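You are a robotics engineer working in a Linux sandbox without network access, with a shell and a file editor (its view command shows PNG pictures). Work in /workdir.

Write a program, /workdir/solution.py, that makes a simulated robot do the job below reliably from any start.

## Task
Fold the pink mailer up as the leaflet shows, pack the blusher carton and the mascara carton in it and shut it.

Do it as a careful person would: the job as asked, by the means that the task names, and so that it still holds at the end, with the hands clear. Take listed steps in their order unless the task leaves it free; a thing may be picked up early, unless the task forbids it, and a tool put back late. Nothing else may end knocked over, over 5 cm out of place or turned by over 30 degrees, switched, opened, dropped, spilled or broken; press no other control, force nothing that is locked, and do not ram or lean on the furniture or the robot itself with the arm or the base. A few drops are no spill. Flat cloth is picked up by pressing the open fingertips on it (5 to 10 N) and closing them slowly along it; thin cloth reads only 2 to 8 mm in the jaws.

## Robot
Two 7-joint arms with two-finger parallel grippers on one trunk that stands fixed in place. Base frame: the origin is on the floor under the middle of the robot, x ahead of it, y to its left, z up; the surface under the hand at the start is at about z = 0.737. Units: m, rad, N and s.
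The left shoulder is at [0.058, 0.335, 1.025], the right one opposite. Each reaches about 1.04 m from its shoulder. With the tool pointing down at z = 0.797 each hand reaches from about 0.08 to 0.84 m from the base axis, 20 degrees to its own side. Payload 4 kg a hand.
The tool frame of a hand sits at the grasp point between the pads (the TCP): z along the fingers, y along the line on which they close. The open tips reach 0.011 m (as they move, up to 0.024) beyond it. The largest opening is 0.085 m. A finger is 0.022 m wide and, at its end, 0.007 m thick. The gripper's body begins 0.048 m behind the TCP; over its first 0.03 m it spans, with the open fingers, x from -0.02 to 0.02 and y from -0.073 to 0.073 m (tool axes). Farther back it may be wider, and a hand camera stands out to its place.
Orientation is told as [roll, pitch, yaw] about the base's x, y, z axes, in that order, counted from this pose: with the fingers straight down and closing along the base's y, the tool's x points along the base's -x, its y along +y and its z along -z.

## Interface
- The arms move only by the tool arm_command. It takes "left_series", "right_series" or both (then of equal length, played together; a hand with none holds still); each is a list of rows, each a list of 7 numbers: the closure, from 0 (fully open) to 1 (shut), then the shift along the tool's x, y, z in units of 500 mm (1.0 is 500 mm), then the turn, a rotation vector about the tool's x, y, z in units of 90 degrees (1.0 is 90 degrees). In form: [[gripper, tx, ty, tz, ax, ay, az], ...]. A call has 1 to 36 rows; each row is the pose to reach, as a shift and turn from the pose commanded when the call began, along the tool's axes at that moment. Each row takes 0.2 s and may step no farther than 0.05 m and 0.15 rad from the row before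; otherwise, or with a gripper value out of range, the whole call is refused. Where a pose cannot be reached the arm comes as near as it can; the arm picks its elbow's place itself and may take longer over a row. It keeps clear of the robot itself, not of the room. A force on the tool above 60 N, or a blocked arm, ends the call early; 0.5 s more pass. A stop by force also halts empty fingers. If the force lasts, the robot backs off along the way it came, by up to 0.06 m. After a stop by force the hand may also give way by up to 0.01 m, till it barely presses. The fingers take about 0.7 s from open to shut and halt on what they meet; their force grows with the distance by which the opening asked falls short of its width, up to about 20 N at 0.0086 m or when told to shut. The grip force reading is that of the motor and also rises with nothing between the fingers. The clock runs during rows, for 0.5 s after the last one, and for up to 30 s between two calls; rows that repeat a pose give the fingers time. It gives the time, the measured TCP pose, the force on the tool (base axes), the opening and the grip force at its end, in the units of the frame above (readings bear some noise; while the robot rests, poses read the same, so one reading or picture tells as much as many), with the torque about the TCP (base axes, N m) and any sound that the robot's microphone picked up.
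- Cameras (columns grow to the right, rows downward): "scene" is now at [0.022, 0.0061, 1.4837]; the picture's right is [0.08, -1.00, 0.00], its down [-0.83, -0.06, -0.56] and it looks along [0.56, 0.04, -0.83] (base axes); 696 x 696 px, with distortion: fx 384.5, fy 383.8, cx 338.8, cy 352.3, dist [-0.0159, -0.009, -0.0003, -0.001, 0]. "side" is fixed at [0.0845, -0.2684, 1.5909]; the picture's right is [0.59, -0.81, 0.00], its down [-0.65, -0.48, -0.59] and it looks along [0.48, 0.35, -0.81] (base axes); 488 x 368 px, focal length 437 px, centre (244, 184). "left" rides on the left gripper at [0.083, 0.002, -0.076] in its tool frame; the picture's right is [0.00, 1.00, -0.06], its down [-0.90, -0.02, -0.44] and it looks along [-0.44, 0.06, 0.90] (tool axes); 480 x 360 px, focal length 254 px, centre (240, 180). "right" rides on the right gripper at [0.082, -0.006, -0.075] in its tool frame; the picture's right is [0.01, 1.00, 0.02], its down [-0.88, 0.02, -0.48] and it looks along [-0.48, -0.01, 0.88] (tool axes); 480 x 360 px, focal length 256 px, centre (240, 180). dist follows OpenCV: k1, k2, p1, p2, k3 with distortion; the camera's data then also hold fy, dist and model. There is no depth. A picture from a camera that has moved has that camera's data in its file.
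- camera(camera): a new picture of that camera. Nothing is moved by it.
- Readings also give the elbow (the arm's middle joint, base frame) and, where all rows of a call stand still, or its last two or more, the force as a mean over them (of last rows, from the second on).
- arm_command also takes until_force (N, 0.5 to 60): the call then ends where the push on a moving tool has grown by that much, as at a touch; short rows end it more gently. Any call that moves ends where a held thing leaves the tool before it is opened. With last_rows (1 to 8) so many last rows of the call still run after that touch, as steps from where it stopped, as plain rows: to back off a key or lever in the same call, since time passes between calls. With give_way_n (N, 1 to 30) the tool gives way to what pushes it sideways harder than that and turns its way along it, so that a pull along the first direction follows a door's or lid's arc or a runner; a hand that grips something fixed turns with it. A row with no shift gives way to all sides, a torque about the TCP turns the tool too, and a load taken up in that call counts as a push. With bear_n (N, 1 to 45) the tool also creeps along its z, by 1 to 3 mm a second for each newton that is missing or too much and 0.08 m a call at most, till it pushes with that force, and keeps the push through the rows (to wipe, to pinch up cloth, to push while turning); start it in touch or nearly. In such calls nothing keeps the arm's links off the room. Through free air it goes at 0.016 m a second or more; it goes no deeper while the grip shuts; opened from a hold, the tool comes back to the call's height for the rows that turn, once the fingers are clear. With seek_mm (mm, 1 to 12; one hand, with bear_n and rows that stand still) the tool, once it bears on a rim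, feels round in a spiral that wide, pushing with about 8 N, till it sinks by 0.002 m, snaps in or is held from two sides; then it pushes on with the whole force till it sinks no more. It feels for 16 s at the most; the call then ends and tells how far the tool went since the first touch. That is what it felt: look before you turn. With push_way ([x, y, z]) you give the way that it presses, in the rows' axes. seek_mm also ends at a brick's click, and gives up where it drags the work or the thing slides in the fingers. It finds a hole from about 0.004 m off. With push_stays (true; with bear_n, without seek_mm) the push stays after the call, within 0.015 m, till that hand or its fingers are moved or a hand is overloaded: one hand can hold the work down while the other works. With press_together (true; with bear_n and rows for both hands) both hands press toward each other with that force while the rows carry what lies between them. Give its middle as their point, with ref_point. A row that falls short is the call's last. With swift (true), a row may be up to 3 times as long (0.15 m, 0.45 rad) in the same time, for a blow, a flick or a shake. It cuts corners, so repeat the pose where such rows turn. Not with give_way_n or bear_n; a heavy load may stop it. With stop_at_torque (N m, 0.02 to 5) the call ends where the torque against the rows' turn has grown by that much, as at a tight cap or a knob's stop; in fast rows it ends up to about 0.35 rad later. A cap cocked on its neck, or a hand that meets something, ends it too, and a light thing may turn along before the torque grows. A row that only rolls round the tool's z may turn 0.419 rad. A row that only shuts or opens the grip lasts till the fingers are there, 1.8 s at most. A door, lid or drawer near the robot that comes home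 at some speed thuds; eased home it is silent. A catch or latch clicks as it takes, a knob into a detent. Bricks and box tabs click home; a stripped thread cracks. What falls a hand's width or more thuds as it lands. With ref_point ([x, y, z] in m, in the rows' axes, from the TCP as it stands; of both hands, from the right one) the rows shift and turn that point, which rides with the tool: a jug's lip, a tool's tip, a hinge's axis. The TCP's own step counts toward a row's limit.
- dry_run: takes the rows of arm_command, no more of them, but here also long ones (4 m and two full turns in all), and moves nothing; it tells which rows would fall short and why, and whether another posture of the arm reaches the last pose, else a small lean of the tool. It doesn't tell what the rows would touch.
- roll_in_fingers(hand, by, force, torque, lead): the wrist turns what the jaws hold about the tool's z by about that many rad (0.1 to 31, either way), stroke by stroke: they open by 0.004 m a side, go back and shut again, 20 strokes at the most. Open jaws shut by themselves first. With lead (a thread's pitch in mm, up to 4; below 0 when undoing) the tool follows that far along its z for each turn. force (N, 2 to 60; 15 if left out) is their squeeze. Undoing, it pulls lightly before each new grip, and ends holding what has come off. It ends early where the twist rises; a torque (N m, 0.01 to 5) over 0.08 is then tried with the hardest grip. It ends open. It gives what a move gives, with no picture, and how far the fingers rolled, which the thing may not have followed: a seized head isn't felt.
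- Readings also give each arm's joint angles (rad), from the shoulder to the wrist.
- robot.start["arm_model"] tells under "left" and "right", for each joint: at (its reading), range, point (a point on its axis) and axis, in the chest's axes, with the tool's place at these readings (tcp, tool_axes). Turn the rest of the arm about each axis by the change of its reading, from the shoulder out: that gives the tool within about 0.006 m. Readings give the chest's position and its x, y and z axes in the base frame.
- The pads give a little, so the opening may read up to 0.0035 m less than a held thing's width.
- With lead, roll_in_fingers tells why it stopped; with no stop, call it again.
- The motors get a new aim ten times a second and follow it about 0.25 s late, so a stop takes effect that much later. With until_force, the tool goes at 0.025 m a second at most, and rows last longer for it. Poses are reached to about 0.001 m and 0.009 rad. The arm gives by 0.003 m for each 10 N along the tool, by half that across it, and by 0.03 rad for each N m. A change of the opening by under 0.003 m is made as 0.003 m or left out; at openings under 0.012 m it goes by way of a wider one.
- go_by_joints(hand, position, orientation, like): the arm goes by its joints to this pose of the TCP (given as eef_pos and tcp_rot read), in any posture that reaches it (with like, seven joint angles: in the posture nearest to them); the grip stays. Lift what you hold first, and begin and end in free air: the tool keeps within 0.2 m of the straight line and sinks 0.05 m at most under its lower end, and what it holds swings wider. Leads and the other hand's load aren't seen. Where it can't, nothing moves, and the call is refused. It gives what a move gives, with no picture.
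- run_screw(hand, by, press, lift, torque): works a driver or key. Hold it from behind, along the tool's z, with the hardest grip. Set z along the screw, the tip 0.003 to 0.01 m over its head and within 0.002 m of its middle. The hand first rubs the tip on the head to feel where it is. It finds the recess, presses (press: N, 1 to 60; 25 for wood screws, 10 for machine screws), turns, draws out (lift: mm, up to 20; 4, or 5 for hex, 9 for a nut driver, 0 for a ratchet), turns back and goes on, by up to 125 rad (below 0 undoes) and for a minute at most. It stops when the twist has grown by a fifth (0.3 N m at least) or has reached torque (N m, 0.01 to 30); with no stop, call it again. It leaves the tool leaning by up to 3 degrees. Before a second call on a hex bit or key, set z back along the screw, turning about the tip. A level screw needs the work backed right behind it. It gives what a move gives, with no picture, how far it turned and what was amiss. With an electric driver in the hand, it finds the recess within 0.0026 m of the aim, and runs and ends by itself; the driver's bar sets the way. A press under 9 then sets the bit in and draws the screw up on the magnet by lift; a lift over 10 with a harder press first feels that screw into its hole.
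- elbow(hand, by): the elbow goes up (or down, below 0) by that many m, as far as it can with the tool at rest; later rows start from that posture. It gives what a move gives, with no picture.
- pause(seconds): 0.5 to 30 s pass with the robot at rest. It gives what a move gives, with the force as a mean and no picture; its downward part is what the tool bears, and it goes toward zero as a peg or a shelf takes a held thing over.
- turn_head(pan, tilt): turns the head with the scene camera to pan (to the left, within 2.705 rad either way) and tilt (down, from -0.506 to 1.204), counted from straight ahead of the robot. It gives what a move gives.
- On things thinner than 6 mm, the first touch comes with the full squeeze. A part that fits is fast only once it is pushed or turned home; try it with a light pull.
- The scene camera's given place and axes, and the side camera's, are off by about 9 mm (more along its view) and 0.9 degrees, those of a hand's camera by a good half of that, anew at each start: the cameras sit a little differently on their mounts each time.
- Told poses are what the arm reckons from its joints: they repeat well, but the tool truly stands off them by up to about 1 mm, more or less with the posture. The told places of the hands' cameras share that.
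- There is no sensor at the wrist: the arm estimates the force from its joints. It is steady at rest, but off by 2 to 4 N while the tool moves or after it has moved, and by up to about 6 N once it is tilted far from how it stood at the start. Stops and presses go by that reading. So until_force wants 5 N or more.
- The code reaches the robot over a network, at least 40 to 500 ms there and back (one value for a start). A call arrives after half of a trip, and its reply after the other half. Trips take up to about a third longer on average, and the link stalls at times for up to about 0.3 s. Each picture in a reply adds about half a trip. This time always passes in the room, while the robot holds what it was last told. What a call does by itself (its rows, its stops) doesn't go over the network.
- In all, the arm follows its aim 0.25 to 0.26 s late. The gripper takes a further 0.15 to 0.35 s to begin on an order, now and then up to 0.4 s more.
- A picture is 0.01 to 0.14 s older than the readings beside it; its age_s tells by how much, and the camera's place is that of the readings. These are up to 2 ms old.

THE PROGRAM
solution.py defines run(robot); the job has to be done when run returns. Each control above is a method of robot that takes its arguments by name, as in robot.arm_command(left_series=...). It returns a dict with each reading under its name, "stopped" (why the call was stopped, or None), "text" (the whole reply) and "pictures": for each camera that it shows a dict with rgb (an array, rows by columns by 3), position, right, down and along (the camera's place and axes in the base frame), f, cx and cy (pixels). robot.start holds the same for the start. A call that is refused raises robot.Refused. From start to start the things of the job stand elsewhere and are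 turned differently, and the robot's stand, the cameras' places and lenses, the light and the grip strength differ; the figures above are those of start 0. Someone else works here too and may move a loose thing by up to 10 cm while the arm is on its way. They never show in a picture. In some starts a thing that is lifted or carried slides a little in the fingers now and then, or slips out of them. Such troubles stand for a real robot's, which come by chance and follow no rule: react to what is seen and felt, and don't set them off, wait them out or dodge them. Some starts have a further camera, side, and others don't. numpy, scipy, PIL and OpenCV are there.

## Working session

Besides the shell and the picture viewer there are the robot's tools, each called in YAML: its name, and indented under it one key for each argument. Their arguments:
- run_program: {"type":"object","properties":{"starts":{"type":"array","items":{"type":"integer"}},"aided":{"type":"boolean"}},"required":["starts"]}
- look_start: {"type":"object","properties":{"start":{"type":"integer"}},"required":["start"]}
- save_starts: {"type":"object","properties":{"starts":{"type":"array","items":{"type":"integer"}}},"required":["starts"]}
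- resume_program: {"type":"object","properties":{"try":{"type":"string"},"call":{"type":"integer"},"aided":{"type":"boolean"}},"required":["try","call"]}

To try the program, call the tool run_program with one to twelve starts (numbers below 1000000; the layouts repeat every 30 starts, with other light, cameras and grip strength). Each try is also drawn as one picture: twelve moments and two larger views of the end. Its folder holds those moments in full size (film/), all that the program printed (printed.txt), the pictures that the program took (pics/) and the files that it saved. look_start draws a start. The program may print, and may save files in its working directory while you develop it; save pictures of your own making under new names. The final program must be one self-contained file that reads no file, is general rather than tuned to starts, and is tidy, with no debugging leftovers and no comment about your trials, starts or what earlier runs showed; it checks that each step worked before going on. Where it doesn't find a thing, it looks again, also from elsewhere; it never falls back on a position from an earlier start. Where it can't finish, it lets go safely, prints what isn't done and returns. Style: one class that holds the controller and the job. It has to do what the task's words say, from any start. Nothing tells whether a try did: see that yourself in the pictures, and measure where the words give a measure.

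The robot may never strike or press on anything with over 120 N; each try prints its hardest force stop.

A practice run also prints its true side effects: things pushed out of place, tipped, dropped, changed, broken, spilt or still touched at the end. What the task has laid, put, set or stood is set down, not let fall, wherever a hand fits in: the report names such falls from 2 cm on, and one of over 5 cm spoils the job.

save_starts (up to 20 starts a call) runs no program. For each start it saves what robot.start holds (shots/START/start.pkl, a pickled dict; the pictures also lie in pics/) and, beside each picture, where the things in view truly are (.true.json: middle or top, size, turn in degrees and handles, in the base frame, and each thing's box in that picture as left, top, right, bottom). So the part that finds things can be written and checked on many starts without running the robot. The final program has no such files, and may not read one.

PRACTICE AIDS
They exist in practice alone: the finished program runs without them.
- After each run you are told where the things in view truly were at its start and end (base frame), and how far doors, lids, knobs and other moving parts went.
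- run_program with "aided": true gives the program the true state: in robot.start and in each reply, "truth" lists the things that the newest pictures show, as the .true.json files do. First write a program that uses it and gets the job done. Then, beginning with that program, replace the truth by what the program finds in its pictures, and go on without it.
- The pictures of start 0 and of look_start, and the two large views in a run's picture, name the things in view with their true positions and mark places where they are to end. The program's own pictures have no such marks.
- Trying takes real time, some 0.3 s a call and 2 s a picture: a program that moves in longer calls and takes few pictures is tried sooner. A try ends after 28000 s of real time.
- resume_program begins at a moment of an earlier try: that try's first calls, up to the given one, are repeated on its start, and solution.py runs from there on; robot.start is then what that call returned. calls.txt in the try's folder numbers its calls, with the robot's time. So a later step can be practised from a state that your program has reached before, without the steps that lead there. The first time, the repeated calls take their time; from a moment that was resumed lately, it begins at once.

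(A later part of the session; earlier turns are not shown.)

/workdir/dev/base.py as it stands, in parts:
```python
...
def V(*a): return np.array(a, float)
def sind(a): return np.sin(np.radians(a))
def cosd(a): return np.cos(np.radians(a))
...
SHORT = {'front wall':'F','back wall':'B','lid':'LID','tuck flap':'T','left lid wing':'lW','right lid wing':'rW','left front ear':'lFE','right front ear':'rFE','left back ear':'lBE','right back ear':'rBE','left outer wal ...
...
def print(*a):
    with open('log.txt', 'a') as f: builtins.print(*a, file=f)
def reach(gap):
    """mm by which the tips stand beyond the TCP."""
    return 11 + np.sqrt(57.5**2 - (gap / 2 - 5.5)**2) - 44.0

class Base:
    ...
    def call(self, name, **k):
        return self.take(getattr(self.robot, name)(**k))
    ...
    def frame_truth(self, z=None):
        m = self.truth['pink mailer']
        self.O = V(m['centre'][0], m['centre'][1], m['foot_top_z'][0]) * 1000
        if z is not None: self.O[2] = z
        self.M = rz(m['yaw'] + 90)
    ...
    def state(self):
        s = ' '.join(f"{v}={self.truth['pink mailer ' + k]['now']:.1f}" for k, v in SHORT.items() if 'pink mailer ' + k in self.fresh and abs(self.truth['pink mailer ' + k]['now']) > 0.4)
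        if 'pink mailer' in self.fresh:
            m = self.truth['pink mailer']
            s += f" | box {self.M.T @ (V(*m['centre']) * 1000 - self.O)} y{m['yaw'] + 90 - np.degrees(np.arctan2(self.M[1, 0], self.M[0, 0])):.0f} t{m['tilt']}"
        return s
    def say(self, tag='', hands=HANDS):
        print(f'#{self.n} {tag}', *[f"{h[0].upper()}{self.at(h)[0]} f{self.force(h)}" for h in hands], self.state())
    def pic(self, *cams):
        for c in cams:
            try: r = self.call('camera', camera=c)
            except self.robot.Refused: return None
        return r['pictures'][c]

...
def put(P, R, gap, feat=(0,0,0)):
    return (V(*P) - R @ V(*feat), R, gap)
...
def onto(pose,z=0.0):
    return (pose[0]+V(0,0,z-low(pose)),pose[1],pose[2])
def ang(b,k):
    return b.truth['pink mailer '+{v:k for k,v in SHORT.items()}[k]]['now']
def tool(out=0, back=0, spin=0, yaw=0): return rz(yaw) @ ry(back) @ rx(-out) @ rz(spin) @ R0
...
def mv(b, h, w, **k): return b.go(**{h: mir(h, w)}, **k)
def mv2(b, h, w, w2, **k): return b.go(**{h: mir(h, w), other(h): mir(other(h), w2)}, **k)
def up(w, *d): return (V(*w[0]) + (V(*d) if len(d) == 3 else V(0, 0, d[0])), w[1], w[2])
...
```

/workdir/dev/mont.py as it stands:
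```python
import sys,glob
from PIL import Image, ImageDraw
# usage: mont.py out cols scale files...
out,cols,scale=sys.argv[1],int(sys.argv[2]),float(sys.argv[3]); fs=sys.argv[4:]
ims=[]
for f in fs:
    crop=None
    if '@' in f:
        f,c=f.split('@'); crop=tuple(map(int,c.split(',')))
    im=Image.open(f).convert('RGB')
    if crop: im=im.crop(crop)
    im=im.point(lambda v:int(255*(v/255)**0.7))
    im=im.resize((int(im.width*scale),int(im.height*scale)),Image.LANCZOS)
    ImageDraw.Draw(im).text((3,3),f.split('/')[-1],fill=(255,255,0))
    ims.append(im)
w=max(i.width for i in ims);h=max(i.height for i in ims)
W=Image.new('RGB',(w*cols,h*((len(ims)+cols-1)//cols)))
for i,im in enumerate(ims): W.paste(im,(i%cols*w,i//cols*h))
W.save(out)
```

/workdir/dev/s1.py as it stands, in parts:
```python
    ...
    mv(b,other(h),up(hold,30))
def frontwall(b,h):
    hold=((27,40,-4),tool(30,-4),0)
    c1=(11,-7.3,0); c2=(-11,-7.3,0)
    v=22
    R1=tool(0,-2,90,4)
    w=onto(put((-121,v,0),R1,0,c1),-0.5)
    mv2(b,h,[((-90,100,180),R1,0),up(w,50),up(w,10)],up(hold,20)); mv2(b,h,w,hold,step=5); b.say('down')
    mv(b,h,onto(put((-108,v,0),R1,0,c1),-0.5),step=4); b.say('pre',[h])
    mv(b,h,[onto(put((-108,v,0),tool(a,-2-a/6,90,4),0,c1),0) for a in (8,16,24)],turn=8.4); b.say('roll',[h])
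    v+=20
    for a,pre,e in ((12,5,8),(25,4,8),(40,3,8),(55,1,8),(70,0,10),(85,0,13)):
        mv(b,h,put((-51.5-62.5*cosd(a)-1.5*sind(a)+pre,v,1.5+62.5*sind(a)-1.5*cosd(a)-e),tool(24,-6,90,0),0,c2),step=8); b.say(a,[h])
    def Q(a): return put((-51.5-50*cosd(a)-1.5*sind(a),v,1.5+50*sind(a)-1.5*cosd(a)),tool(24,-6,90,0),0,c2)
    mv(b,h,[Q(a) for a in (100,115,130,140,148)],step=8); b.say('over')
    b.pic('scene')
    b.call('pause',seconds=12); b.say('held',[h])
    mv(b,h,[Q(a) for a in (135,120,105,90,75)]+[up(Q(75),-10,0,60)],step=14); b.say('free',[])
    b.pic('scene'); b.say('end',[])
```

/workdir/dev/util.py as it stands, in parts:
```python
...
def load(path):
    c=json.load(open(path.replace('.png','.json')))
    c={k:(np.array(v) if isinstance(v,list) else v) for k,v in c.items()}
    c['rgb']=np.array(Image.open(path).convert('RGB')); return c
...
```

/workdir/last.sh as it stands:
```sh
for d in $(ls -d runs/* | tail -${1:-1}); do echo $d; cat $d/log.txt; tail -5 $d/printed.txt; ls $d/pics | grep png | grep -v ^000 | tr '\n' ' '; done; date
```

run_program:
  starts: [7,18]
  aided: true

```text
start 7: the program ran to its end; ended at 80 s after 41 calls; force stops 0; side effects: mailer is still touched; picture: runs/013_start7/film.png
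truly, at the start (base frame, m): pink mailer middle [0.413, 0.0, 0.733], turned -85.0 degrees; blusher carton middle [0.576, -0.409, 0.74], turned -77.0 degrees; pink mailer inside top [0.417, 0.0, 0.734], turned -85.0 degrees; mascara carton middle [0.556, 0.193, 0.74], turned 144.0 degrees; pink mailer left back ear middle [0.485, 0.114, 0.733], turned to 0.0 degrees (shut 90.0, open 0.0); pink mailer left lid wing middle [0.568, 0.114, 0.733], turned to 0.0 degrees (shut 90.0, open 0.0); pink mailer left wall top middle [0.399, 0.154, 0.733], turned to -0.0 degrees (shut 90.0, open 0.0); pink mailer right inner wall middle [0.429, -0.188, 0.733], turned to -0.0 degrees (shut 90.0, open 0.0); pink mailer left inner wall middle [0.396, 0.188, 0.733], turned to -0.0 degrees (shut 90.0, open 0.0); pink mailer left outer wall middle [0.402, 0.12, 0.733], turned to -0.0 degrees (shut 90.0, open 0.0); pink mailer right wall top middle [0.426, -0.154, 0.733], turned to -0.0 degrees (shut 90.0, open 0.0); pink mailer back wall middle [0.496, 0.007, 0.733], turned to -0.0 degrees (shut 90.0, open 0.0); pink mailer lid middle [0.577, 0.014, 0.733], turned to -0.0 degrees (shut 90.0, open 0.0); pink mailer right outer wall middle [0.423, -0.12, 0.733], turned to -0.0 degrees (shut 90.0, open 0.0); pink mailer right back ear middle [0.504, -0.1, 0.733], turned to 0.0 degrees (shut 90.0, open 0.0); pink mailer tuck flap middle [0.654, 0.021, 0.733], turned to -0.0 degrees (shut 90.0, open 0.0)
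truly, at the end (base frame, m): pink mailer middle [0.416, -0.001, 0.733], turned -84.0 degrees; blusher carton middle [0.576, -0.409, 0.74], turned -77.0 degrees; pink mailer inside top [0.42, -0.001, 0.734], turned -84.0 degrees; mascara carton middle [0.556, 0.193, 0.74], turned 144.0 degrees; pink mailer left back ear middle [0.465, 0.112, 0.762], turned to -0.3 degrees (shut 90.0, open 0.0); pink mailer back wall middle [0.476, 0.005, 0.763], turned to 74.2 degrees (shut 90.0, open 0.0); pink mailer left outer wall middle [0.404, 0.118, 0.733], turned to 0.4 degrees (shut 90.0, open 0.0); pink mailer left wall top middle [0.4, 0.153, 0.733], turned to -0.0 degrees (shut 90.0, open 0.0); pink mailer left lid wing middle [0.503, 0.108, 0.834], turned to -0.0 degrees (shut 90.0, open 0.0); pink mailer lid middle [0.513, 0.009, 0.834], turned to -19.2 degrees (shut 90.0, open 0.0); pink mailer left front ear middle [0.324, 0.097, 0.733], turned to 0.1 degrees (shut 90.0, open 0.0); pink mailer front wall middle [0.334, -0.01, 0.733], turned to 0.3 degrees (shut 90.0, open 0.0); pink mailer left inner wall middle [0.397, 0.187, 0.734], turned to -0.0 degrees (shut 90.0, open 0.0); pink mailer right front ear middle [0.346, -0.117, 0.733], turned to 0.0 degrees (shut 90.0, open 0.0); pink mailer right back ear middle [0.487, -0.102, 0.762], turned to -0.3 degrees (shut 90.0, open 0.0); pink mailer right outer wall middle [0.429, -0.121, 0.733], turned to 0.0 degrees (shut 90.0, open 0.0)
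truly, parts that move: pink mailer left back ear turns from 90 (shut) to 0 (open) degrees: 0 at the start, -0.3 to 0 on the way, -0.3 at the end; pink mailer left lid wing turns from 90 (shut) to 0 (open) degrees: 0 at the start, 0 to 0 on the way, -0 at the end; pink mailer left wall top turns from 90 (shut) to 0 (open) degrees: -0 at the start, -0 to -0 on the way, -0 at the end; pink mailer right inner wall turns from 90 (shut) to 0 (open) degrees: -0 at the start, -0 to -0 on the way, -0 at the end; pink mailer left inner wall turns from 90 (shut) to 0 (open) degrees: -0 at the start, -0 to -0 on the way, -0 at the end; pink mailer left outer wall turns from 90 (shut) to 0 (open) degrees: -0 at the start, -0 to 1 on the way, 0.4 at the end; pink mailer right wall top turns from 90 (shut) to 0 (open) degrees: -0 at the start, -0 to -0 on the way, -0 at the end; pink mailer back wall turns from 90 (shut) to 0 (open) degrees: -0 at the start, -0 to 134.3 on the way, 74.2 at the end

start 18: the program ran to its end; ended at 80 s after 41 calls; force stops 0; side effects: mailer is still touched; picture: runs/013_start18/film.png
truly, at the start (base frame, m): pink mailer middle [0.404, -0.059, 0.75], turned -92.0 degrees; blusher carton middle [0.593, -0.36, 0.757], turned -52.0 degrees; pink mailer inside top [0.408, -0.059, 0.752], turned -92.0 degrees; mascara carton middle [0.501, 0.312, 0.758], turned 134.0 degrees; pink mailer right back ear middle [0.483, -0.169, 0.75], turned to 0.0 degrees (shut 90.0, open 0.0); pink mailer right lid wing middle [0.565, -0.164, 0.75], turned to 0.0 degrees (shut 90.0, open 0.0); pink mailer right wall top middle [0.4, -0.214, 0.75], turned to -0.0 degrees (shut 90.0, open 0.0); pink mailer left inner wall middle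 [0.409, 0.129, 0.75], turned to -0.0 degrees (shut 90.0, open 0.0); pink mailer right outer wall middle [0.401, -0.179, 0.75], turned to -0.0 degrees (shut 90.0, open 0.0); pink mailer right inner wall middle [0.399, -0.248, 0.75], turned to -0.0 degrees (shut 90.0, open 0.0); pink mailer left wall top middle [0.408, 0.096, 0.75], turned to -0.0 degrees (shut 90.0, open 0.0); pink mailer left back ear middle [0.488, 0.046, 0.75], turned to 0.0 degrees (shut 90.0, open 0.0); pink mailer left lid wing middle [0.571, 0.036, 0.75], turned to 0.0 degrees (shut 90.0, open 0.0); pink mailer back wall middle [0.487, -0.062, 0.75], turned to -0.0 degrees (shut 90.0, open 0.0); pink mailer left outer wall middle [0.407, 0.061, 0.75], turned to -0.0 degrees (shut 90.0, open 0.0); pink mailer lid middle [0.568, -0.064, 0.75], turned to -0.0 degrees (shut 90.0, open 0.0)
truly, at the end (base frame, m): pink mailer middle [0.407, -0.062, 0.75], turned -91.0 degrees; blusher carton middle [0.593, -0.36, 0.757], turned -52.0 degrees; pink mailer inside top [0.411, -0.062, 0.752], turned -91.0 degrees; mascara carton middle [0.501, 0.312, 0.758], turned 134.0 degrees; pink mailer left back ear middle [0.467, 0.044, 0.78], turned to -1.1 degrees (shut 90.0, open 0.0); pink mailer back wall middle [0.464, -0.064, 0.781], turned to 78.8 degrees (shut 90.0, open 0.0); pink mailer left outer wall middle [0.41, 0.058, 0.75], turned to 0.0 degrees (shut 90.0, open 0.0); pink mailer left wall top middle [0.411, 0.093, 0.75], turned to -0.0 degrees (shut 90.0, open 0.0); pink mailer left lid wing middle [0.502, 0.036, 0.853], turned to -1.4 degrees (shut 90.0, open 0.0); pink mailer lid middle [0.499, -0.064, 0.853], turned to -23.5 degrees (shut 90.0, open 0.0); pink mailer left front ear middle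 [0.328, 0.047, 0.751], turned to 0.0 degrees (shut 90.0, open 0.0); pink mailer front wall middle [0.324, -0.06, 0.751], turned to 0.3 degrees (shut 90.0, open 0.0); pink mailer left inner wall middle [0.411, 0.127, 0.75], turned to -0.0 degrees (shut 90.0, open 0.0); pink mailer right front ear middle [0.323, -0.168, 0.751], turned to 0.0 degrees (shut 90.0, open 0.0); pink mailer right back ear middle [0.462, -0.171, 0.78], turned to -1.1 degrees (shut 90.0, open 0.0); pink mailer right outer wall middle [0.404, -0.182, 0.75], turned to 0.0 degrees (shut 90.0, open 0.0)
truly, parts that move: pink mailer right back ear turns from 90 (shut) to 0 (open) degrees: 0 at the start, -13.5 to 0 on the way, -1.1 at the end; pink mailer right lid wing turns from 90 (shut) to 0 (open) degrees: 0 at the start, -2.4 to 6.1 on the way, 0.1 at the end; pink mailer right wall top turns from 90 (shut) to 0 (open) degrees: -0 at the start, -0 to -0 on the way, -0 at the end; pink mailer left inner wall turns from 90 (shut) to 0 (open) degrees: -0 at the start, -0 to -0 on the way, -0 at the end; pink mailer right outer wall turns from 90 (shut) to 0 (open) degrees: -0 at the start, -0 to 0.2 on the way, 0 at the end; pink mailer right inner wall turns from 90 (shut) to 0 (open) degrees: -0 at the start, -0 to -0 on the way, -0 at the end; pink mailer left wall top turns from 90 (shut) to 0 (open) degrees: -0 at the start, -0 to -0 on the way, -0 at the end; pink mailer left back ear turns from 90 (shut) to 0 (open) degrees: 0 at the start, -13.5 to 0 on the way, -1.1 at the end
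```

```bash
cd /workdir; sh last.sh 2; ls -l --time-style=full-iso runs/01[34]*/calls.txt runs/01[34]*/solution.py
```

```text
runs/013_start18
#3 down L[-29.2  39.4   4.8] f[-4.   1.8 18.8] R[169.2 -86.5   2.5] f[0. 0. 1.]  | box [ 0. -1.  1.] y0 t0
#4 pre R[160.5 -85.2   3.4] f[ 8.4 -2.5  0.5]  | box [ 0. -1.  1.] y0 t0
#5 roll R[159.1 -83.4  11.6] f[ 8.  -1.3 -0.1] B=3.0 LID=2.3 rW=-2.4 | box [-1. -1.  1.] y0 t0
#8 30 R[147.5 -80.1  64.8] f[ 3.8 -1.1  0. ] F=1.5 B=15.4 LID=10.8 rW=5.4 | box [-1. -1.  3.] y0 t1
#10 60 R[108.2 -84.5 115.2] f[ 5.6 -2.8  2.5] F=1.3 B=41.8 LID=11.5 rW=5.7 | box [-1. -1.  1.] y0 t0
#12 84 R[ 63.2 -88.3 128.3] f[ 3.5 -1.3  2.8] F=1.3 B=44.7 LID=38.6 rW=3.1 | box [-1. -1.  1.] y0 t0
#13 fork R[  87.5 -102.   106.7] f[2.8 1.5 2.3] F=1.3 B=49.9 LID=36.4 rW=5.7 | box [-0.9 -2.   1. ] y0 t0
#14 pinch R[  90.8 -102.7  106.3] f[ 3.7 -2.3  2.1] F=1.3 B=49.9 LID=39.6 | box [-0.9 -2.   1. ] y0 t0
0.0029
#15 70 R[  73.6 -102.5  117.5] f[ 4.  -2.6  0. ] F=1.3 B=66.4 LID=23.4 | box [-0.9 -2.   2. ] y0 t1
#16 90 R[  53.4 -103.7  121.9] f[ 6.1 -3.9 -0.8] F=1.3 B=82.7 LID=8.1 | box [-1.9 -3.1  2. ] y-1 t1
#17 110 R[  32.3 -103.9  119.9] f[ 5.1 -3.2  3.9] F=1.3 B=101.1 LID=-9.2 rW=-0.5 | box [-2.9 -3.1  1. ] y-1 t0
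#18 125 R[  17.5 -103.7  114.4] f[ 3.7 -4.1 10.9] F=1.3 B=116.2 LID=-24.6 rW=-0.7 | box [-2.9 -3.1  1. ] y-1 t0
#19 135 R[   5.6 -103.5  105.5] f[-0.7 -3.9 12.1] F=1.3 B=131.1 LID=-40.9 rW=-1.6 | box [-2.9 -3.1  1. ] y-1 t0
#20 141 R[   1.3 -103.1  101.5] f[-0.7 -5.4 14.9] F=1.3 B=136.5 LID=-46.3 lW=-3.0 rW=-1.6 lBE=-3.4 rBE=-3.4 | box [-2.9 -3.1  1. ] y-1 t0
#21 147 R[  -0.9 -103.2   98.4] f[ 1.1 -4.  20. ] F=1.3 B=140.0 LID=-50.2 lW=-5.6 rW=-1.5 lBE=-9.7 rBE=-9.7 | box [-2.9 -3.1  1. ] y-1 t0
0.0029
#23 held L[-30.3  38.7   4.8] f[-6.1  1.9 20. ] R[  -1.7 -103.2   97.4] f[ 1.3 -3.9 18.5] F=1.3 B=141.4 LID=-52.0 lW=-5.9 rW=-1.5 lBE=-13.5 rBE=-13.5 | box [-1.9 -3.1  1. ] y-2 t0
#24 ret R[  32.4 -102.9  118.4] f[ 0.6 -1.1  4.8] F=1.3 B=106.6 LID=-17.2 lW=-1.4 rW=-0.9 lBE=-1.1 rBE=-1.1 | box [-0.9 -2.   1. ] y-1 t0
#25 free F=1.3 B=79.7 LID=-23.2 lW=-1.4 lBE=-1.1 | box [-0.9 -2.   1. ] y-1 t0
#28 down L[27.7 39.5  3.4] f[-3.8  2.5 14.6] R[-129.7  -32.6   -0.5] f[1.8 0.8 0.5] F=1.3 B=79.5 LID=-23.3 lW=-1.4 lBE=-1.1 rBE=-1.1 | box [-0.9 -2.   1. ] y-1 t0
#29 pre R[-119.   -34.1   -0.3] f[-5.7 -1.   1.5] F=0.8 B=79.1 LID=-23.5 lW=-1.4 lBE=-1.1 rBE=-1.1 | box [ 2.1 -2.9  1. ] y0 t0
   ! 30 ['right hand out of reach, approached as far as the arm can: row 3 (row 3: joint 4 at its end (1 is at the shoulder); short by 0.002 m and 0.122 rad)']
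#30 roll R[-116.7  -32.     3.4] f[-2.   1.   0.6] F=1.5 B=78.9 LID=-23.5 lW=-1.4 lBE=-1.1 rBE=-1.1 | box [ 3.1 -2.9  1. ] y0 t0
#31 12 R[-117.2  -32.5    6.5] f[-0.8  0.6 -0.2] F=4.2 B=78.9 LID=-23.5 lW=-1.4 lBE=-1.1 rBE=-1.1 | box [ 3.1 -2.9  1. ] y0 t0
#32 25 R[-112.2  -30.9   21.1] f[1.5 2.1 1.1] B=78.8 LID=-23.5 lW=-1.4 lBE=-1.1 rBE=-1.1 | box [ 3.1 -2.9  1. ] y1 t0
#33 40 R[-104.   -28.8   34.7] f[ 2.7 -0.6  0.5] B=78.8 LID=-23.5 lW=-1.4 lBE=-1.1 rBE=-1.1 | box [ 3.1 -2.9  1. ] y1 t0
#34 55 R[-94.6 -28.1  45.4] f[0.2 0.6 1.3] B=78.8 LID=-23.5 lW=-1.4 lBE=-1.1 rBE=-1.1 | box [ 3.1 -2.9  1. ] y1 t0
#35 70 R[-81.3 -27.1  50.9] f[1.7 0.3 1.9] B=78.8 LID=-23.5 lW=-1.4 lBE=-1.1 rBE=-1.1 | box [ 3.1 -2.9  1. ] y1 t0
#36 85 R[-65.1 -27.9  51.4] f[0.9 1.3 1.4] B=78.8 LID=-23.5 lW=-1.4 lBE=-1.1 rBE=-1.1 | box [ 3.1 -2.9  1. ] y1 t0
#37 over L[30.5 38.8  3.7] f[-0.4  0.1 14.3] R[-16.7 -30.5  28.6] f[ 2.6 -0.   0. ] B=78.8 LID=-23.5 lW=-1.4 lBE=-1.1 rBE=-1.1 | box [ 3.1 -2.9  1. ] y1 t0
#39 held R[-16.9 -30.5  28.5] f[2.2 0.1 0. ] B=78.8 LID=-23.5 lW=-1.4 lBE=-1.1 rBE=-1.1 | box [ 3.1 -2.9  1. ] y1 t0
#40 free B=78.8 LID=-23.5 lW=-1.4 lBE=-1.1 rBE=-1.1 | box [ 3.1 -2.9  1. ] y1 t0
#41 end B=78.8 LID=-23.5 lW=-1.4 lBE=-1.1 rBE=-1.1 | box [ 3.1 -2.9  1. ] y1 t0
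026_scene.png 047_scene.png 051_scene.png runs/013_start7
#3 down L[-29.2  40.8   5.2] f[-5.1  4.8 22.3] R[170.  -86.2   2.5] f[-2.  -1.2  0.9]  | box [0. 0. 2.] y0 t0
#4 pre R[160.3 -83.5   3.8] f[ 5.9 -3.  -0.5]  | box [0. 0. 2.] y0 t0
#5 roll R[158.8 -82.2  11.2] f[-0.3 -3.6 -1.6] B=2.8 LID=2.2 rW=-0.8 | box [-1.   0.1  2. ] y-1 t0
#8 30 R[146.6 -78.7  65. ] f[ 0.5 -3.5 -3.7] F=0.8 B=16.9 LID=10.8 rW=4.0 | box [-1.   0.1  3. ] y0 t1
#10 60 R[107.6 -83.5 115.6] f[ 2.5 -2.  -1.5] F=0.9 B=42.1 LID=11.1 rW=3.9 | box [-1.   0.1  2. ] y0 t0
#12 84 R[ 63.3 -88.3 128.3] f[ 0.1 -0.3  1.2] F=0.9 B=59.3 LID=14.2 rW=3.3 | box [-1.   0.1  2. ] y0 t0
#13 fork R[  88.1 -101.7  106.8] f[-2.3 -1.1  1.2] F=0.9 B=64.4 LID=11.6 rW=5.6 | box [-1.   0.1  2. ] y0 t0
#14 pinch R[  87.4 -101.5  104.1] f[-5.2 -0.3  1.5] F=0.9 B=58.1 LID=30.2 rW=-0.5 | box [ 1.  -0.1  2. ] y0 t0
0.0032
#15 70 R[  73.7 -101.6  117.9] f[-1.2  2.1 -2.7] F=4.6 B=65.0 LID=20.6 lO=0.9 | box [ 1.  -0.1  6. ] y0 t5
#16 90 R[  53.9 -104.6  121.7] f[ 1.  -3.4 -2.8] F=4.8 B=78.7 LID=7.7 rW=-0.8 lO=1.0 | box [-1.2 -1.9  6. ] y-1 t5
#17 110 R[  34.4 -106.3  118.2] f[ 1.7 -8.4 -1.6] F=2.7 B=94.8 LID=-5.7 rW=-1.8 lO=0.9 | box [-3.3 -2.7  4. ] y-2 t3
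#18 125 R[  21.  -107.4  111.4] f[ 2.8 -8.7 -1.2] F=1.3 B=106.1 LID=-14.0 rW=-2.9 lO=0.8 rO=0.8 | box [-5.3 -3.5  2. ] y-4 t0
#19 135 R[  10.9 -106.6  107. ] f[-1.4 -9.5 10.8] F=1.3 B=116.5 LID=-24.9 rW=-3.4 lO=0.8 rO=0.8 | box [-5.3 -3.5  2. ] y-4 t0
#20 141 R[   4.2 -106.2  102.4] f[-2.7 -9.9 13.6] F=1.3 B=124.7 LID=-33.9 rW=-3.8 lO=0.8 rO=0.8 | box [-5.3 -3.5  2. ] y-4 t0
#21 147 R[  -2.  -105.4   96.5] f[-5.9 -8.4 13.6] F=1.3 B=133.3 LID=-43.1 rW=-4.0 | box [-5.3 -3.5  2. ] y-4 t0
0.0029
#23 held L[-30.4  39.8   5.2] f[-6.8  2.9 23.3] R[  -1.6 -105.1   95.7] f[-4.6 -7.2 11.4] F=1.3 B=134.3 LID=-44.1 rW=-3.5 | box [-4.2 -2.6  2. ] y-3 t0
#24 ret R[  35.2 -103.   117.2] f[-4.6 -3.8 -5.1] F=2.9 B=100.5 LID=-13.4 rW=-0.9 lO=0.5 | box [-0.1 -1.   4. ] y-1 t3
#25 free F=1.1 B=75.0 LID=-19.0 rW=1.0 lO=0.6 | box [ 0.9 -1.1  2. ] y0 t0
#28 down L[28.2 41.5  4. ] f[-2.4  0.3 19. ] R[-129.6  -32.8    0.4] f[-0.3 -0.1 -0.5] F=1.1 B=74.8 LID=-19.1 lO=0.6 | box [0. 0. 2.] y0 t0
#29 pre R[-119.6  -33.7    0.3] f[-7.5 -2.7  2. ] F=0.9 B=74.6 LID=-19.1 lO=0.5 | box [ 0.9 -1.1  2. ] y0 t0
#30 roll R[-116.4  -32.6    5.5] f[-5.8 -0.5 -2.3] F=0.8 B=74.3 LID=-19.2 | box [ 2.9 -1.3  2. ] y1 t0
#31 12 R[-116.5  -32.9    8.5] f[-6.2 -0.8 -1.8] F=3.1 B=74.3 LID=-19.2 | box [ 2.9 -1.3  2. ] y1 t0
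#32 25 R[-111.9  -33.2   22.6] f[-1.2 -0.7 -2.4] B=74.2 LID=-19.2 | box [ 2.9 -1.3  2. ] y1 t0
#33 40 R[-104.7  -32.4   36.2] f[-2.1 -0.5 -1.4] B=74.2 LID=-19.2 | box [ 2.9 -1.3  2. ] y1 t0
#34 55 R[-95.4 -32.8  47.6] f[-3.1 -0.7 -1.1] B=74.2 LID=-19.2 | box [ 2.9 -1.3  2. ] y1 t0
#35 70 R[-81.4 -32.4  53.6] f[-3.5 -1.6 -1.7] B=74.2 LID=-19.2 | box [ 2.9 -1.3  2. ] y1 t0
#36 85 R[-65.7 -33.1  54. ] f[-3.9  0.  -0.4] B=74.2 LID=-19.2 | box [ 2.9 -1.3  2. ] y1 t0
#37 over L[30.  41.   4.2] f[-0.3 -1.3 18.2] R[-17.2 -32.7  32.8] f[-3.8 -0.8  0.5] B=74.2 LID=-19.2 | box [ 2.9 -1.3  2. ] y1 t0
#39 held R[-17.6 -32.7  32.9] f[-3.8 -0.7  0.4] B=74.2 LID=-19.2 | box [ 2.9 -1.3  2. ] y1 t0
#40 free B=74.2 LID=-19.2 | box [ 2.9 -1.3  2. ] y1 t0
#41 end B=74.2 LID=-19.2 | box [ 2.9 -1.3  2. ] y1 t0
026_scene.png 047_scene.png 051_scene.png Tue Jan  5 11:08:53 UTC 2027
-rw-r--r-- 1 agent agent  861 1970-01-01 00:00:00.000000000 +0000 runs/013_start18/calls.txt
-rw-r--r-- 1 agent agent 9722 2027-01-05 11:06:36.641378801 +0000 runs/013_start18/solution.py
-rw-r--r-- 1 agent agent  861 1970-01-01 00:00:00.000000000 +0000 runs/013_start7/calls.txt
-rw-r--r-- 1 agent agent 9722 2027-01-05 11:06:32.409485935 +0000 runs/013_start7/solution.py
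```

```bash
cd /workdir; sed -n 23,29p runs/013_start18/calls.txt; python3 - <<'E'
s=open('dev/s1.py').read()
s=s[:s.index('def frontwall')]
s+='''def frontwall(b,h):
    hold=((27,45,-5),tool(30,-4),0)
    g=85
    c1=(11,g/2,0)
    v=16
    R1=tool(0,-3,90,5)
    w=onto(put((-121,v,0),R1,g,c1),-0.5)
    mv2(b,h,[((-70,100,180),R1,g),up(w,50),up(w,10)],up(hold,20)); mv2(b,h,w,hold,step=5); b.say('down')
    mv(b,h,onto(put((-106,v,0),R1,g,c1),-0.5),step=4); b.say('pre',[h])
    mv(b,h,[onto(put((-106,v,0),tool(a,-3-a/10,90,5),g,c1),0) for a in (8,16,24,28)],turn=8.4); b.say('roll',[h])
    v+=19
    R=tool(28,-6,90,0)
    for a,pre,e,g in ((12,7,8,85),(25,6,8,85),(40,4,8,85),(55,2,8,60),(70,0,10,40),(85,0,13,20)):
        mv(b,h,put((-51.5-62.5*cosd(a)-1.5*sind(a)+pre,v,1.5+62.5*sind(a)-1.5*cosd(a)-e),R,g,(-11,g/2,0)),step=8); b.say(a,[h])
    def Q(a): return put((-51.5-50*cosd(a)-1.5*sind(a),v,1.5+50*sind(a)-1.5*cosd(a)),R,20,(-11,10,0))
    mv(b,h,[Q(a) for a in (100,115,130,140,150)],step=8); b.say('over')
    b.call('pause',seconds=10); b.say('held',[h])
    mv(b,h,[Q(a) for a in (135,120,105,90)]+[up(Q(80),-5,0,30),up(Q(80),-10,20,60)],step=14); b.say('free',[])
def ear(b,h,s,wall=82,top=158,wait=3):
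    """s=+1 back, -1 front"""
    R=tool(30,-8 if s>0 else 0)
    def P(f,r=33,w=16):
        rad=V(s*cosd(wall),0,sind(wall)); inw=V(-s*sind(wall),0,cosd(wall))
        d=V(0,cosd(f),0)+inw*sind(f); n=V(0,sind(f),0)-inw*cosd(f)
        q=V(s*51.5,84.7,1.5)+rad*(w-2)+d*r+n*1.5
        k=max(-n@R@V(x,y,0) for x in (-11,11) for y in (-7.3,7.3))
        return (q+n*k,R,0)
    mv(b,h,[up(P(-35),0,25,75),P(-35)],step=25)
    for f in (-15,15,45,75,105,135,top):
        mv(b,h,[P(f-15),P(f)],step=12)
        if f in (45,105,top): b.say(f,[h])
    b.call('pause',seconds=wait)
    mv(b,h,[P(f) for f in (140,120,100,80,60)]+[up(P(60),0,30,70)],step=20); b.say('ear',[])
'''
open('dev/s1.py','w').write(s)
E
cat > dev/e8.py <<'E'
def main(b):
    b.pic('scene')
    b.frame_truth(748.3)
    mv(b,'left',[((-30,60,160),tool(20,0),0)])
    mv(b,'right',[((10,120,180),tool(30,-4),0),((27,60,80),tool(30,-4),0)])
    frontwall(b,'left')
    if ang(b,'F')<60: return
    b.pic('scene'); b.frame_truth(748.3)
    ear(b,'left',-1,ang(b,'F')); b.pic('scene')
    ear(b,'left',1,ang(b,'B')); b.pic('scene'); b.say()
E
cat dev/base.py dev/s1.py dev/e8.py > solution.py
```

```text
23 41.5 s pause
24 43.7 s arm_command
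25 46.5 s arm_command
26 47.3 s arm_command
27 50.5 s arm_command
28 52.0 s arm_command
29 53.4 s arm_command
```

resume_program:
  try: "013_start18"
  call: 26
  aided: true

```text
start 18: the program ran to its end; ended at 86 s after 16 calls; force stops 0; side effects: mailer is still touched; picture: runs/014_start18/film.png
truly, at the start (base frame, m): pink mailer middle [0.404, -0.059, 0.75], turned -92.0 degrees; blusher carton middle [0.593, -0.36, 0.757], turned -52.0 degrees; pink mailer inside top [0.408, -0.059, 0.752], turned -92.0 degrees; mascara carton middle [0.501, 0.312, 0.758], turned 134.0 degrees; pink mailer right back ear middle [0.483, -0.169, 0.75], turned to 0.0 degrees (shut 90.0, open 0.0); pink mailer right lid wing middle [0.565, -0.164, 0.75], turned to 0.0 degrees (shut 90.0, open 0.0); pink mailer right wall top middle [0.4, -0.214, 0.75], turned to -0.0 degrees (shut 90.0, open 0.0); pink mailer left inner wall middle [0.409, 0.129, 0.75], turned to -0.0 degrees (shut 90.0, open 0.0); pink mailer right outer wall middle [0.401, -0.179, 0.75], turned to -0.0 degrees (shut 90.0, open 0.0); pink mailer right inner wall middle [0.399, -0.248, 0.75], turned to -0.0 degrees (shut 90.0, open 0.0); pink mailer left wall top middle [0.408, 0.096, 0.75], turned to -0.0 degrees (shut 90.0, open 0.0); pink mailer left back ear middle [0.488, 0.046, 0.75], turned to 0.0 degrees (shut 90.0, open 0.0); pink mailer left lid wing middle [0.571, 0.036, 0.75], turned to 0.0 degrees (shut 90.0, open 0.0); pink mailer back wall middle [0.487, -0.062, 0.75], turned to -0.0 degrees (shut 90.0, open 0.0); pink mailer left outer wall middle [0.407, 0.061, 0.75], turned to -0.0 degrees (shut 90.0, open 0.0); pink mailer lid middle [0.568, -0.064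, 0.75], turned to -0.0 degrees (shut 90.0, open 0.0)
truly, at the end (base frame, m): pink mailer middle [0.406, -0.059, 0.75], turned -94.0 degrees; blusher carton middle [0.593, -0.36, 0.757], turned -52.0 degrees; pink mailer inside top [0.41, -0.059, 0.752], turned -94.0 degrees; mascara carton middle [0.501, 0.312, 0.758], turned 134.0 degrees; pink mailer right back ear middle [0.456, -0.17, 0.78], turned to -1.1 degrees (shut 90.0, open 0.0); pink mailer back wall middle [0.463, -0.063, 0.781], turned to 78.8 degrees (shut 90.0, open 0.0); pink mailer right outer wall middle [0.397, -0.179, 0.75], turned to 0.0 degrees (shut 90.0, open 0.0); pink mailer right wall top middle [0.395, -0.214, 0.75], turned to -0.0 degrees (shut 90.0, open 0.0); pink mailer right lid wing middle [0.491, -0.165, 0.853], turned to 0.1 degrees (shut 90.0, open 0.0); pink mailer right front ear middle [0.318, -0.161, 0.757], turned to 0.0 degrees (shut 90.0, open 0.0); pink mailer lid middle [0.498, -0.066, 0.853], turned to -23.5 degrees (shut 90.0, open 0.0); pink mailer front wall middle [0.324, -0.053, 0.757], turned to 12.2 degrees (shut 90.0, open 0.0); pink mailer right inner wall middle [0.393, -0.247, 0.75], turned to -0.0 degrees (shut 90.0, open 0.0); pink mailer left front ear middle [0.333, 0.054, 0.757], turned to 0.0 degrees (shut 90.0, open 0.0); pink mailer left outer wall middle [0.414, 0.061, 0.75], turned to 0.0 degrees (shut 90.0, open 0.0); pink mailer left back ear middle [0.471, 0.044, 0.78], turned to -1.1 degrees (shut 90.0, open 0.0)
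truly, parts that move: pink mailer right back ear turns from 90 (shut) to 0 (open) degrees: 0 at the start, -13.5 to 0 on the way, -1.1 at the end; pink mailer right lid wing turns from 90 (shut) to 0 (open) degrees: 0 at the start, -2.4 to 6.1 on the way, 0.1 at the end; pink mailer right wall top turns from 90 (shut) to 0 (open) degrees: -0 at the start, -0 to -0 on the way, -0 at the end; pink mailer left inner wall turns from 90 (shut) to 0 (open) degrees: -0 at the start, -0 to -0 on the way, -0 at the end; pink mailer right outer wall turns from 90 (shut) to 0 (open) degrees: -0 at the start, -0 to 0.2 on the way, 0 at the end; pink mailer right inner wall turns from 90 (shut) to 0 (open) degrees: -0 at the start, -0 to -0 on the way, -0 at the end; pink mailer left wall top turns from 90 (shut) to 0 (open) degrees: -0 at the start, -0 to -0 on the way, -0 at the end; pink mailer left back ear turns from 90 (shut) to 0 (open) degrees: 0 at the start, -13.5 to 0 on the way, -1.1 at the end
```

```bash
cd /workdir; sh last.sh
```

```text
runs/014_start18
#5 down L[-80.3  29.8   2.4] f[-0.2  0.9 -0.1] R[ 26.8 -44.9   4.9] f[-0.6 -5.2 26.1] F=1.3 B=79.5 LID=-23.3 rBE=-1.1 | box [-0.1  1.   1.7] y0 t0
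#6 pre L[-70.1  31.2   2.6] f[-6.6  2.2  3.1] F=1.0 B=79.1 LID=-23.4 rBE=-1.1 | box [1.9 1.1 1.7] y0 t0
#7 roll L[-68.3  30.   10.1] f[-6.  -0.8 -2.4] F=8.4 B=78.9 LID=-23.5 rBE=-1.1 | box [1.9 1.1 1.7] y-1 t0
#8 12 L[-67.4  26.3  13. ] f[-2.8  0.7 -4.1] F=10.3 B=78.8 LID=-23.5 rBE=-1.1 | box [2.9 2.2 1.7] y-1 t0
#9 25 L[-63.9  26.1  26.1] f[-4.2 -0.5 -4.6] F=22.5 B=78.8 LID=-23.5 rBE=-1.1 | box [2.9 2.2 1.7] y-1 t0
#10 40 L[-57.5  25.7  40.3] f[-3.4 -1.  -4.8] F=35.5 B=78.8 LID=-23.5 lBE=-1.1 rBE=-1.1 | box [2.9 2.2 1.7] y-1 t0
#11 55 L[-57.8  24.3  52.3] f[-0.6 -1.1 -0.2] F=12.2 B=78.8 LID=-23.5 lBE=-1.1 rBE=-1.1 | box [2.9 2.2 1.7] y-1 t0
#12 70 L[-55.9  25.1  57.3] f[-0.9 -1.8 -1.1] F=12.2 B=78.8 LID=-23.5 lBE=-1.1 rBE=-1.1 | box [2.9 2.2 1.7] y-1 t0
#13 85 L[-49.7  24.5  56.8] f[-1.7 -1.8 -0.7] F=12.2 B=78.8 LID=-23.5 lBE=-1.1 rBE=-1.1 | box [2.9 2.2 1.7] y-1 t0
#14 over L[ 0.3 24.3 33.4] f[-0.8 -1.2 -1.9] R[ 28.7 -44.    4.9] f[ 1.9 -2.4 23.5] F=12.2 B=78.8 LID=-23.5 lW=-1.4 lBE=-1.1 rBE=-1.1 | box [2.9 2.2 1.7] y-1 t0
#15 held L[ 0.2 24.4 33.6] f[-0.9 -1.4 -1.8] F=12.2 B=78.8 LID=-23.5 lW=-1.4 lBE=-1.1 rBE=-1.1 | box [2.9 2.2 1.7] y-1 t0
#16 free F=12.2 B=78.8 LID=-23.5 lBE=-1.1 rBE=-1.1 | box [2.9 2.2 1.7] y-1 t0
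034_scene.png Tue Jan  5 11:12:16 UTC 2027
```

```bash
cd /workdir; python3 - <<'E'
s=open('dev/s1.py').read()
a=s.index("    R=tool(28,-6,90,0)"); z=s.index("    def Q(a)")
s=s[:a]+'''    R=tool(28,-6,90,-4)
    for a,pre,e in ((12,8,9),(25,8,9),(40,8,9),(55,7,9),(70,6,10)):
        w=put((-51.5-62.5*cosd(a)-1.5*sind(a)+pre,v,1.5+62.5*sind(a)-1.5*cosd(a)-e),R,g,(-11,g/2,0))
        mv(b,h,w,step=8); b.say(a,[h])
    mv(b,h,[grip(w,20)]*2); b.say('closed',[h])
'''+s[z:]
s=s.replace("(100,115,130,140,150)","(115,130,140,150)")
open('dev/s1.py','w').write(s)
s=open('dev/base.py').read()
s+='''
def grip(w, g): return (V(*w[0]) + w[1][:, 2] * (reach(g) - reach(w[2])), w[1], g)
'''
s=s.replace("""        s = ' '.join(f"{v}={self.truth['pink mailer ' + k]['now']:.1f}" for k, v in SHORT.items() if 'pink mailer ' + k in self.fresh and abs(self.truth['pink mailer ' + k]['now']) > 0.4)""",
"""        now = {v: self.truth['pink mailer ' + k]['now'] for k, v in SHORT.items() if 'pink mailer ' + k in self.fresh}
        shown = self.__dict__.setdefault('shown', {})
        new = {k: a for k, a in now.items() if abs(a - shown.get(k, 0)) > 1.5}; shown.update(new)
        s = ' '.join(f'{k}={a:.0f}' for k, a in new.items())""")
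open('dev/base.py','w').write(s)
E
cat dev/base.py dev/s1.py dev/e8.py > solution.py
```

```text
(no output)
```

resume_program:
  try: "013_start18"
  call: 26
  aided: true

```text
start 18: the program ran to its end; ended at 120 s after 39 calls; force stops 0; side effects: mailer is still touched; picture: runs/015_start18/film.png
truly, at the start (base frame, m): pink mailer middle [0.404, -0.059, 0.75], turned -92.0 degrees; blusher carton middle [0.593, -0.36, 0.757], turned -52.0 degrees; pink mailer inside top [0.408, -0.059, 0.752], turned -92.0 degrees; mascara carton middle [0.501, 0.312, 0.758], turned 134.0 degrees; pink mailer right back ear middle [0.483, -0.169, 0.75], turned to 0.0 degrees (shut 90.0, open 0.0); pink mailer right lid wing middle [0.565, -0.164, 0.75], turned to 0.0 degrees (shut 90.0, open 0.0); pink mailer right wall top middle [0.4, -0.214, 0.75], turned to -0.0 degrees (shut 90.0, open 0.0); pink mailer left inner wall middle [0.409, 0.129, 0.75], turned to -0.0 degrees (shut 90.0, open 0.0); pink mailer right outer wall middle [0.401, -0.179, 0.75], turned to -0.0 degrees (shut 90.0, open 0.0); pink mailer right inner wall middle [0.399, -0.248, 0.75], turned to -0.0 degrees (shut 90.0, open 0.0); pink mailer left wall top middle [0.408, 0.096, 0.75], turned to -0.0 degrees (shut 90.0, open 0.0); pink mailer left back ear middle [0.488, 0.046, 0.75], turned to 0.0 degrees (shut 90.0, open 0.0); pink mailer left lid wing middle [0.571, 0.036, 0.75], turned to 0.0 degrees (shut 90.0, open 0.0); pink mailer back wall middle [0.487, -0.062, 0.75], turned to -0.0 degrees (shut 90.0, open 0.0); pink mailer left outer wall middle [0.407, 0.061, 0.75], turned to -0.0 degrees (shut 90.0, open 0.0); pink mailer lid middle [0.568, -0.064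, 0.75], turned to -0.0 degrees (shut 90.0, open 0.0)
truly, at the end (base frame, m): pink mailer middle [0.409, -0.058, 0.75], turned -97.0 degrees; blusher carton middle [0.593, -0.36, 0.757], turned -52.0 degrees; pink mailer inside top [0.413, -0.058, 0.752], turned -97.0 degrees; mascara carton middle [0.501, 0.312, 0.758], turned 134.0 degrees; pink mailer right back ear middle [0.457, -0.172, 0.779], turned to -1.1 degrees (shut 90.0, open 0.0); pink mailer back wall middle [0.47, -0.065, 0.781], turned to 72.1 degrees (shut 90.0, open 0.0); pink mailer right outer wall middle [0.395, -0.177, 0.75], turned to 0.0 degrees (shut 90.0, open 0.0); pink mailer left lid wing middle [0.527, 0.029, 0.845], turned to -1.3 degrees (shut 90.0, open 0.0); pink mailer right front ear middle [0.337, -0.157, 0.779], turned to -0.8 degrees (shut 90.0, open 0.0); pink mailer left back ear middle [0.458, 0.023, 0.786], turned to 87.4 degrees (shut 90.0, open 0.0); pink mailer right wall top middle [0.391, -0.211, 0.75], turned to -0.0 degrees (shut 90.0, open 0.0); pink mailer front wall middle [0.35, -0.05, 0.78], turned to 74.7 degrees (shut 90.0, open 0.0); pink mailer left wall top middle [0.428, 0.096, 0.75], turned to -0.0 degrees (shut 90.0, open 0.0); pink mailer right lid wing middle [0.503, -0.17, 0.845], turned to -1.5 degrees (shut 90.0, open 0.0); pink mailer left outer wall middle [0.423, 0.062, 0.75], turned to 0.0 degrees (shut 90.0, open 0.0); pink mailer left inner wall middle [0.432, 0.13, 0.75], turned to -0.0 degrees (shut 90.0, open 0.0)
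truly, parts that move: pink mailer right back ear turns from 90 (shut) to 0 (open) degrees: 0 at the start, -1.1 to 0 on the way, -1.1 at the end; pink mailer right lid wing turns from 90 (shut) to 0 (open) degrees: 0 at the start, -1.5 to 0.1 on the way, -1.5 at the end; pink mailer right wall top turns from 90 (shut) to 0 (open) degrees: -0 at the start, -0 to -0 on the way, -0 at the end; pink mailer left inner wall turns from 90 (shut) to 0 (open) degrees: -0 at the start, -0 to -0 on the way, -0 at the end; pink mailer right outer wall turns from 90 (shut) to 0 (open) degrees: -0 at the start, -0 to -0 on the way, 0 at the end; pink mailer right inner wall turns from 90 (shut) to 0 (open) degrees: -0 at the start, -0 to -0 on the way, -0 at the end; pink mailer left wall top turns from 90 (shut) to 0 (open) degrees: -0 at the start, -0 to -0 on the way, -0 at the end; pink mailer left back ear turns from 90 (shut) to 0 (open) degrees: 0 at the start, -1.1 to 154.3 on the way, 87.4 at the end
```

```bash
cd /workdir; sh last.sh
```

```text
runs/015_start18
#5 down L[-80.3  29.8   2.4] f[-0.2  0.9 -0.1] R[ 26.8 -44.9   4.9] f[-0.6 -5.2 26.1] B=80 LID=-23 | box [-0.1  1.   1.7] y0 t0
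#6 pre L[-70.1  31.2   2.6] f[-6.6  2.2  3.1]  | box [1.9 1.1 1.7] y0 t0
#7 roll L[-68.3  30.   10.1] f[-6.  -0.8 -2.4] F=8 | box [1.9 1.1 1.7] y-1 t0
#8 12 L[-67.7  24.1  12.2] f[-4.6  0.8 -4.7]  | box [2.9 2.2 1.7] y-1 t0
#9 25 L[-64.2  24.   25.1] f[-6.3  2.5 -4.2] F=22 | box [2.9 2.2 1.7] y-1 t0
#10 40 L[-56.5  24.1  39.3] f[-6.2  1.8 -2.2] F=37 | box [2.9 2.2 1.7] y-1 t0
#11 55 L[-44.6  23.6  51.6] f[-6.4  0.9 -1.5] F=53 | box [2.9 2.2 1.7] y-1 t0
#12 70 L[-30.9  23.6  59.8] f[-7.1  0.4  2.1] F=67 | box [2.9 2.2 1.7] y-1 t0
#13 closed L[-28.9  16.7  47.9] f[-1.7  1.4  1.4] F=104 | box [2.9 2.2 1.7] y-1 t0
#14 over L[-0.5 21.8 38.3] f[-3.3 -3.   6.5] R[ 30.1 -43.    5. ] f[ 4.8 -0.6 22.4] F=137 lFE=-4 rFE=-4 | box [6.8 4.4 1.7] y-4 t0
#15 held L[-0.3 21.9 37.8] f[-2.7 -3.   5.5] lFE=-6 rFE=-6 | box [6.8 4.4 1.7] y-4 t0
#16 free F=82 lFE=-1 rFE=-1 | box [6.8 4.4 1.7] y-4 t0
#21 45 L[-40.9 117.1  17.1] f[-2.2 -0.3 -1.2] F=86 lFE=40 | box [0.  0.  1.7] y0 t0
#23 105 L[-20.   85.6  19.6] f[-1.3  0.9 -1.1] lFE=105 | box [0.  0.  1.7] y0 t0
#25 158 L[-29.8  58.   18.8] f[ 1.4 -0.3 -1.5] F=75 lFE=157 | box [0.  0.  1.7] y0 t0
#27 ear lFE=89 | box [0.  0.  1.7] y0 t0
#32 45 L[ 41.4 117.6  17. ] f[ 1.1 -0.9 -2. ] B=83 lBE=40 | box [-0.9 -1.1  1.7] y0 t0
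#34 105 L[20.  85.1 21.3] f[ 0.3  0.7 -2.4] lBE=103 | box [-0.9 -1.1  1.7] y0 t0
#36 158 L[29.7 58.  19.1] f[-2.6 -1.3 -1.6] B=73 lBE=154 | box [-0.9 -1.1  1.7] y0 t0
#38 ear lBE=87 | box [-0.9 -1.1  1.7] y0 t0
#39  L[ 32.5 142.   89.7] f[ 0.3 -2.6 -1.4] R[ 25.7 -45.9   4.9] f[ 3.9 -1.1 22.1]  | box [-0.9 -1.1  1.7] y0 t0
035_scene.png 056_scene.png 070_scene.png 083_scene.png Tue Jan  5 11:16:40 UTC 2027
```

```bash
cd /workdir; cat > dev/ang.py <<'E'
import sys,pickle,glob; sys.path.insert(0,'dev')
from base import SHORT
d=sorted(glob.glob('runs/*'))[-1] if sys.argv[1]=='-' else glob.glob(f'runs/{sys.argv[1]}*')[0]
log=pickle.load(open(d+'/log.pkl','rb')); L={v:k for k,v in SHORT.items()}
for n,r in enumerate(log):
    if int(sys.argv[2])<=n<=int(sys.argv[3]):
        T={t['name']:t for t in r.get('truth') or []}
        print(n,r.get('t'),*[T.get('pink mailer '+L[k],{}).get('now') for k in sys.argv[4:]],end=' | ')
E
python3 dev/ang.py - 13 28 F lFE; echo; python3 dev/ang.py - 28 39 B lBE LID;  python3 dev/mont.py v/b.png 2 2 runs/015_start18/pics/070_scene.png@200,220,560,500 runs/015_start18/pics/083_scene.png@200,220,560,500
```

```text
13 70.3 104.5 0.0 | 14 72.5 137.1 -4.0 | 15 83.1 137.9 -6.3 | 16 85.7 81.7 -0.8 | 17 None 81.7 -0.8 | 18 90.0 81.7 -0.8 | 19 91.0 81.7 -0.8 | 20 92.1 84.6 9.4 | 21 93.2 85.6 40.4 | 22 94.2 85.6 72.5 | 23 95.2 85.7 104.7 | 24 96.2 81.2 132.7 | 25 97.2 75.3 156.6 | 26 100.9 75.1 155.9 | 27 103.4 74.7 88.9 | 28 None 74.7 88.9 | 
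28 None 78.5 None -23.6 | 29 106.0 65.0 6.5 None | 30 107.0 77.1 6.9 None | 31 108.1 83.2 16.8 None | 32 109.1 83.3 40.3 None | 33 110.1 83.0 73.0 None | 34 111.1 82.9 102.8 None | 35 112.3 78.2 132.8 None | 36 113.3 73.4 154.3 None | 37 116.9 72.3 153.3 None | 38 119.3 72.1 87.4 None | 39 None 72.1 87.4 None | 
```

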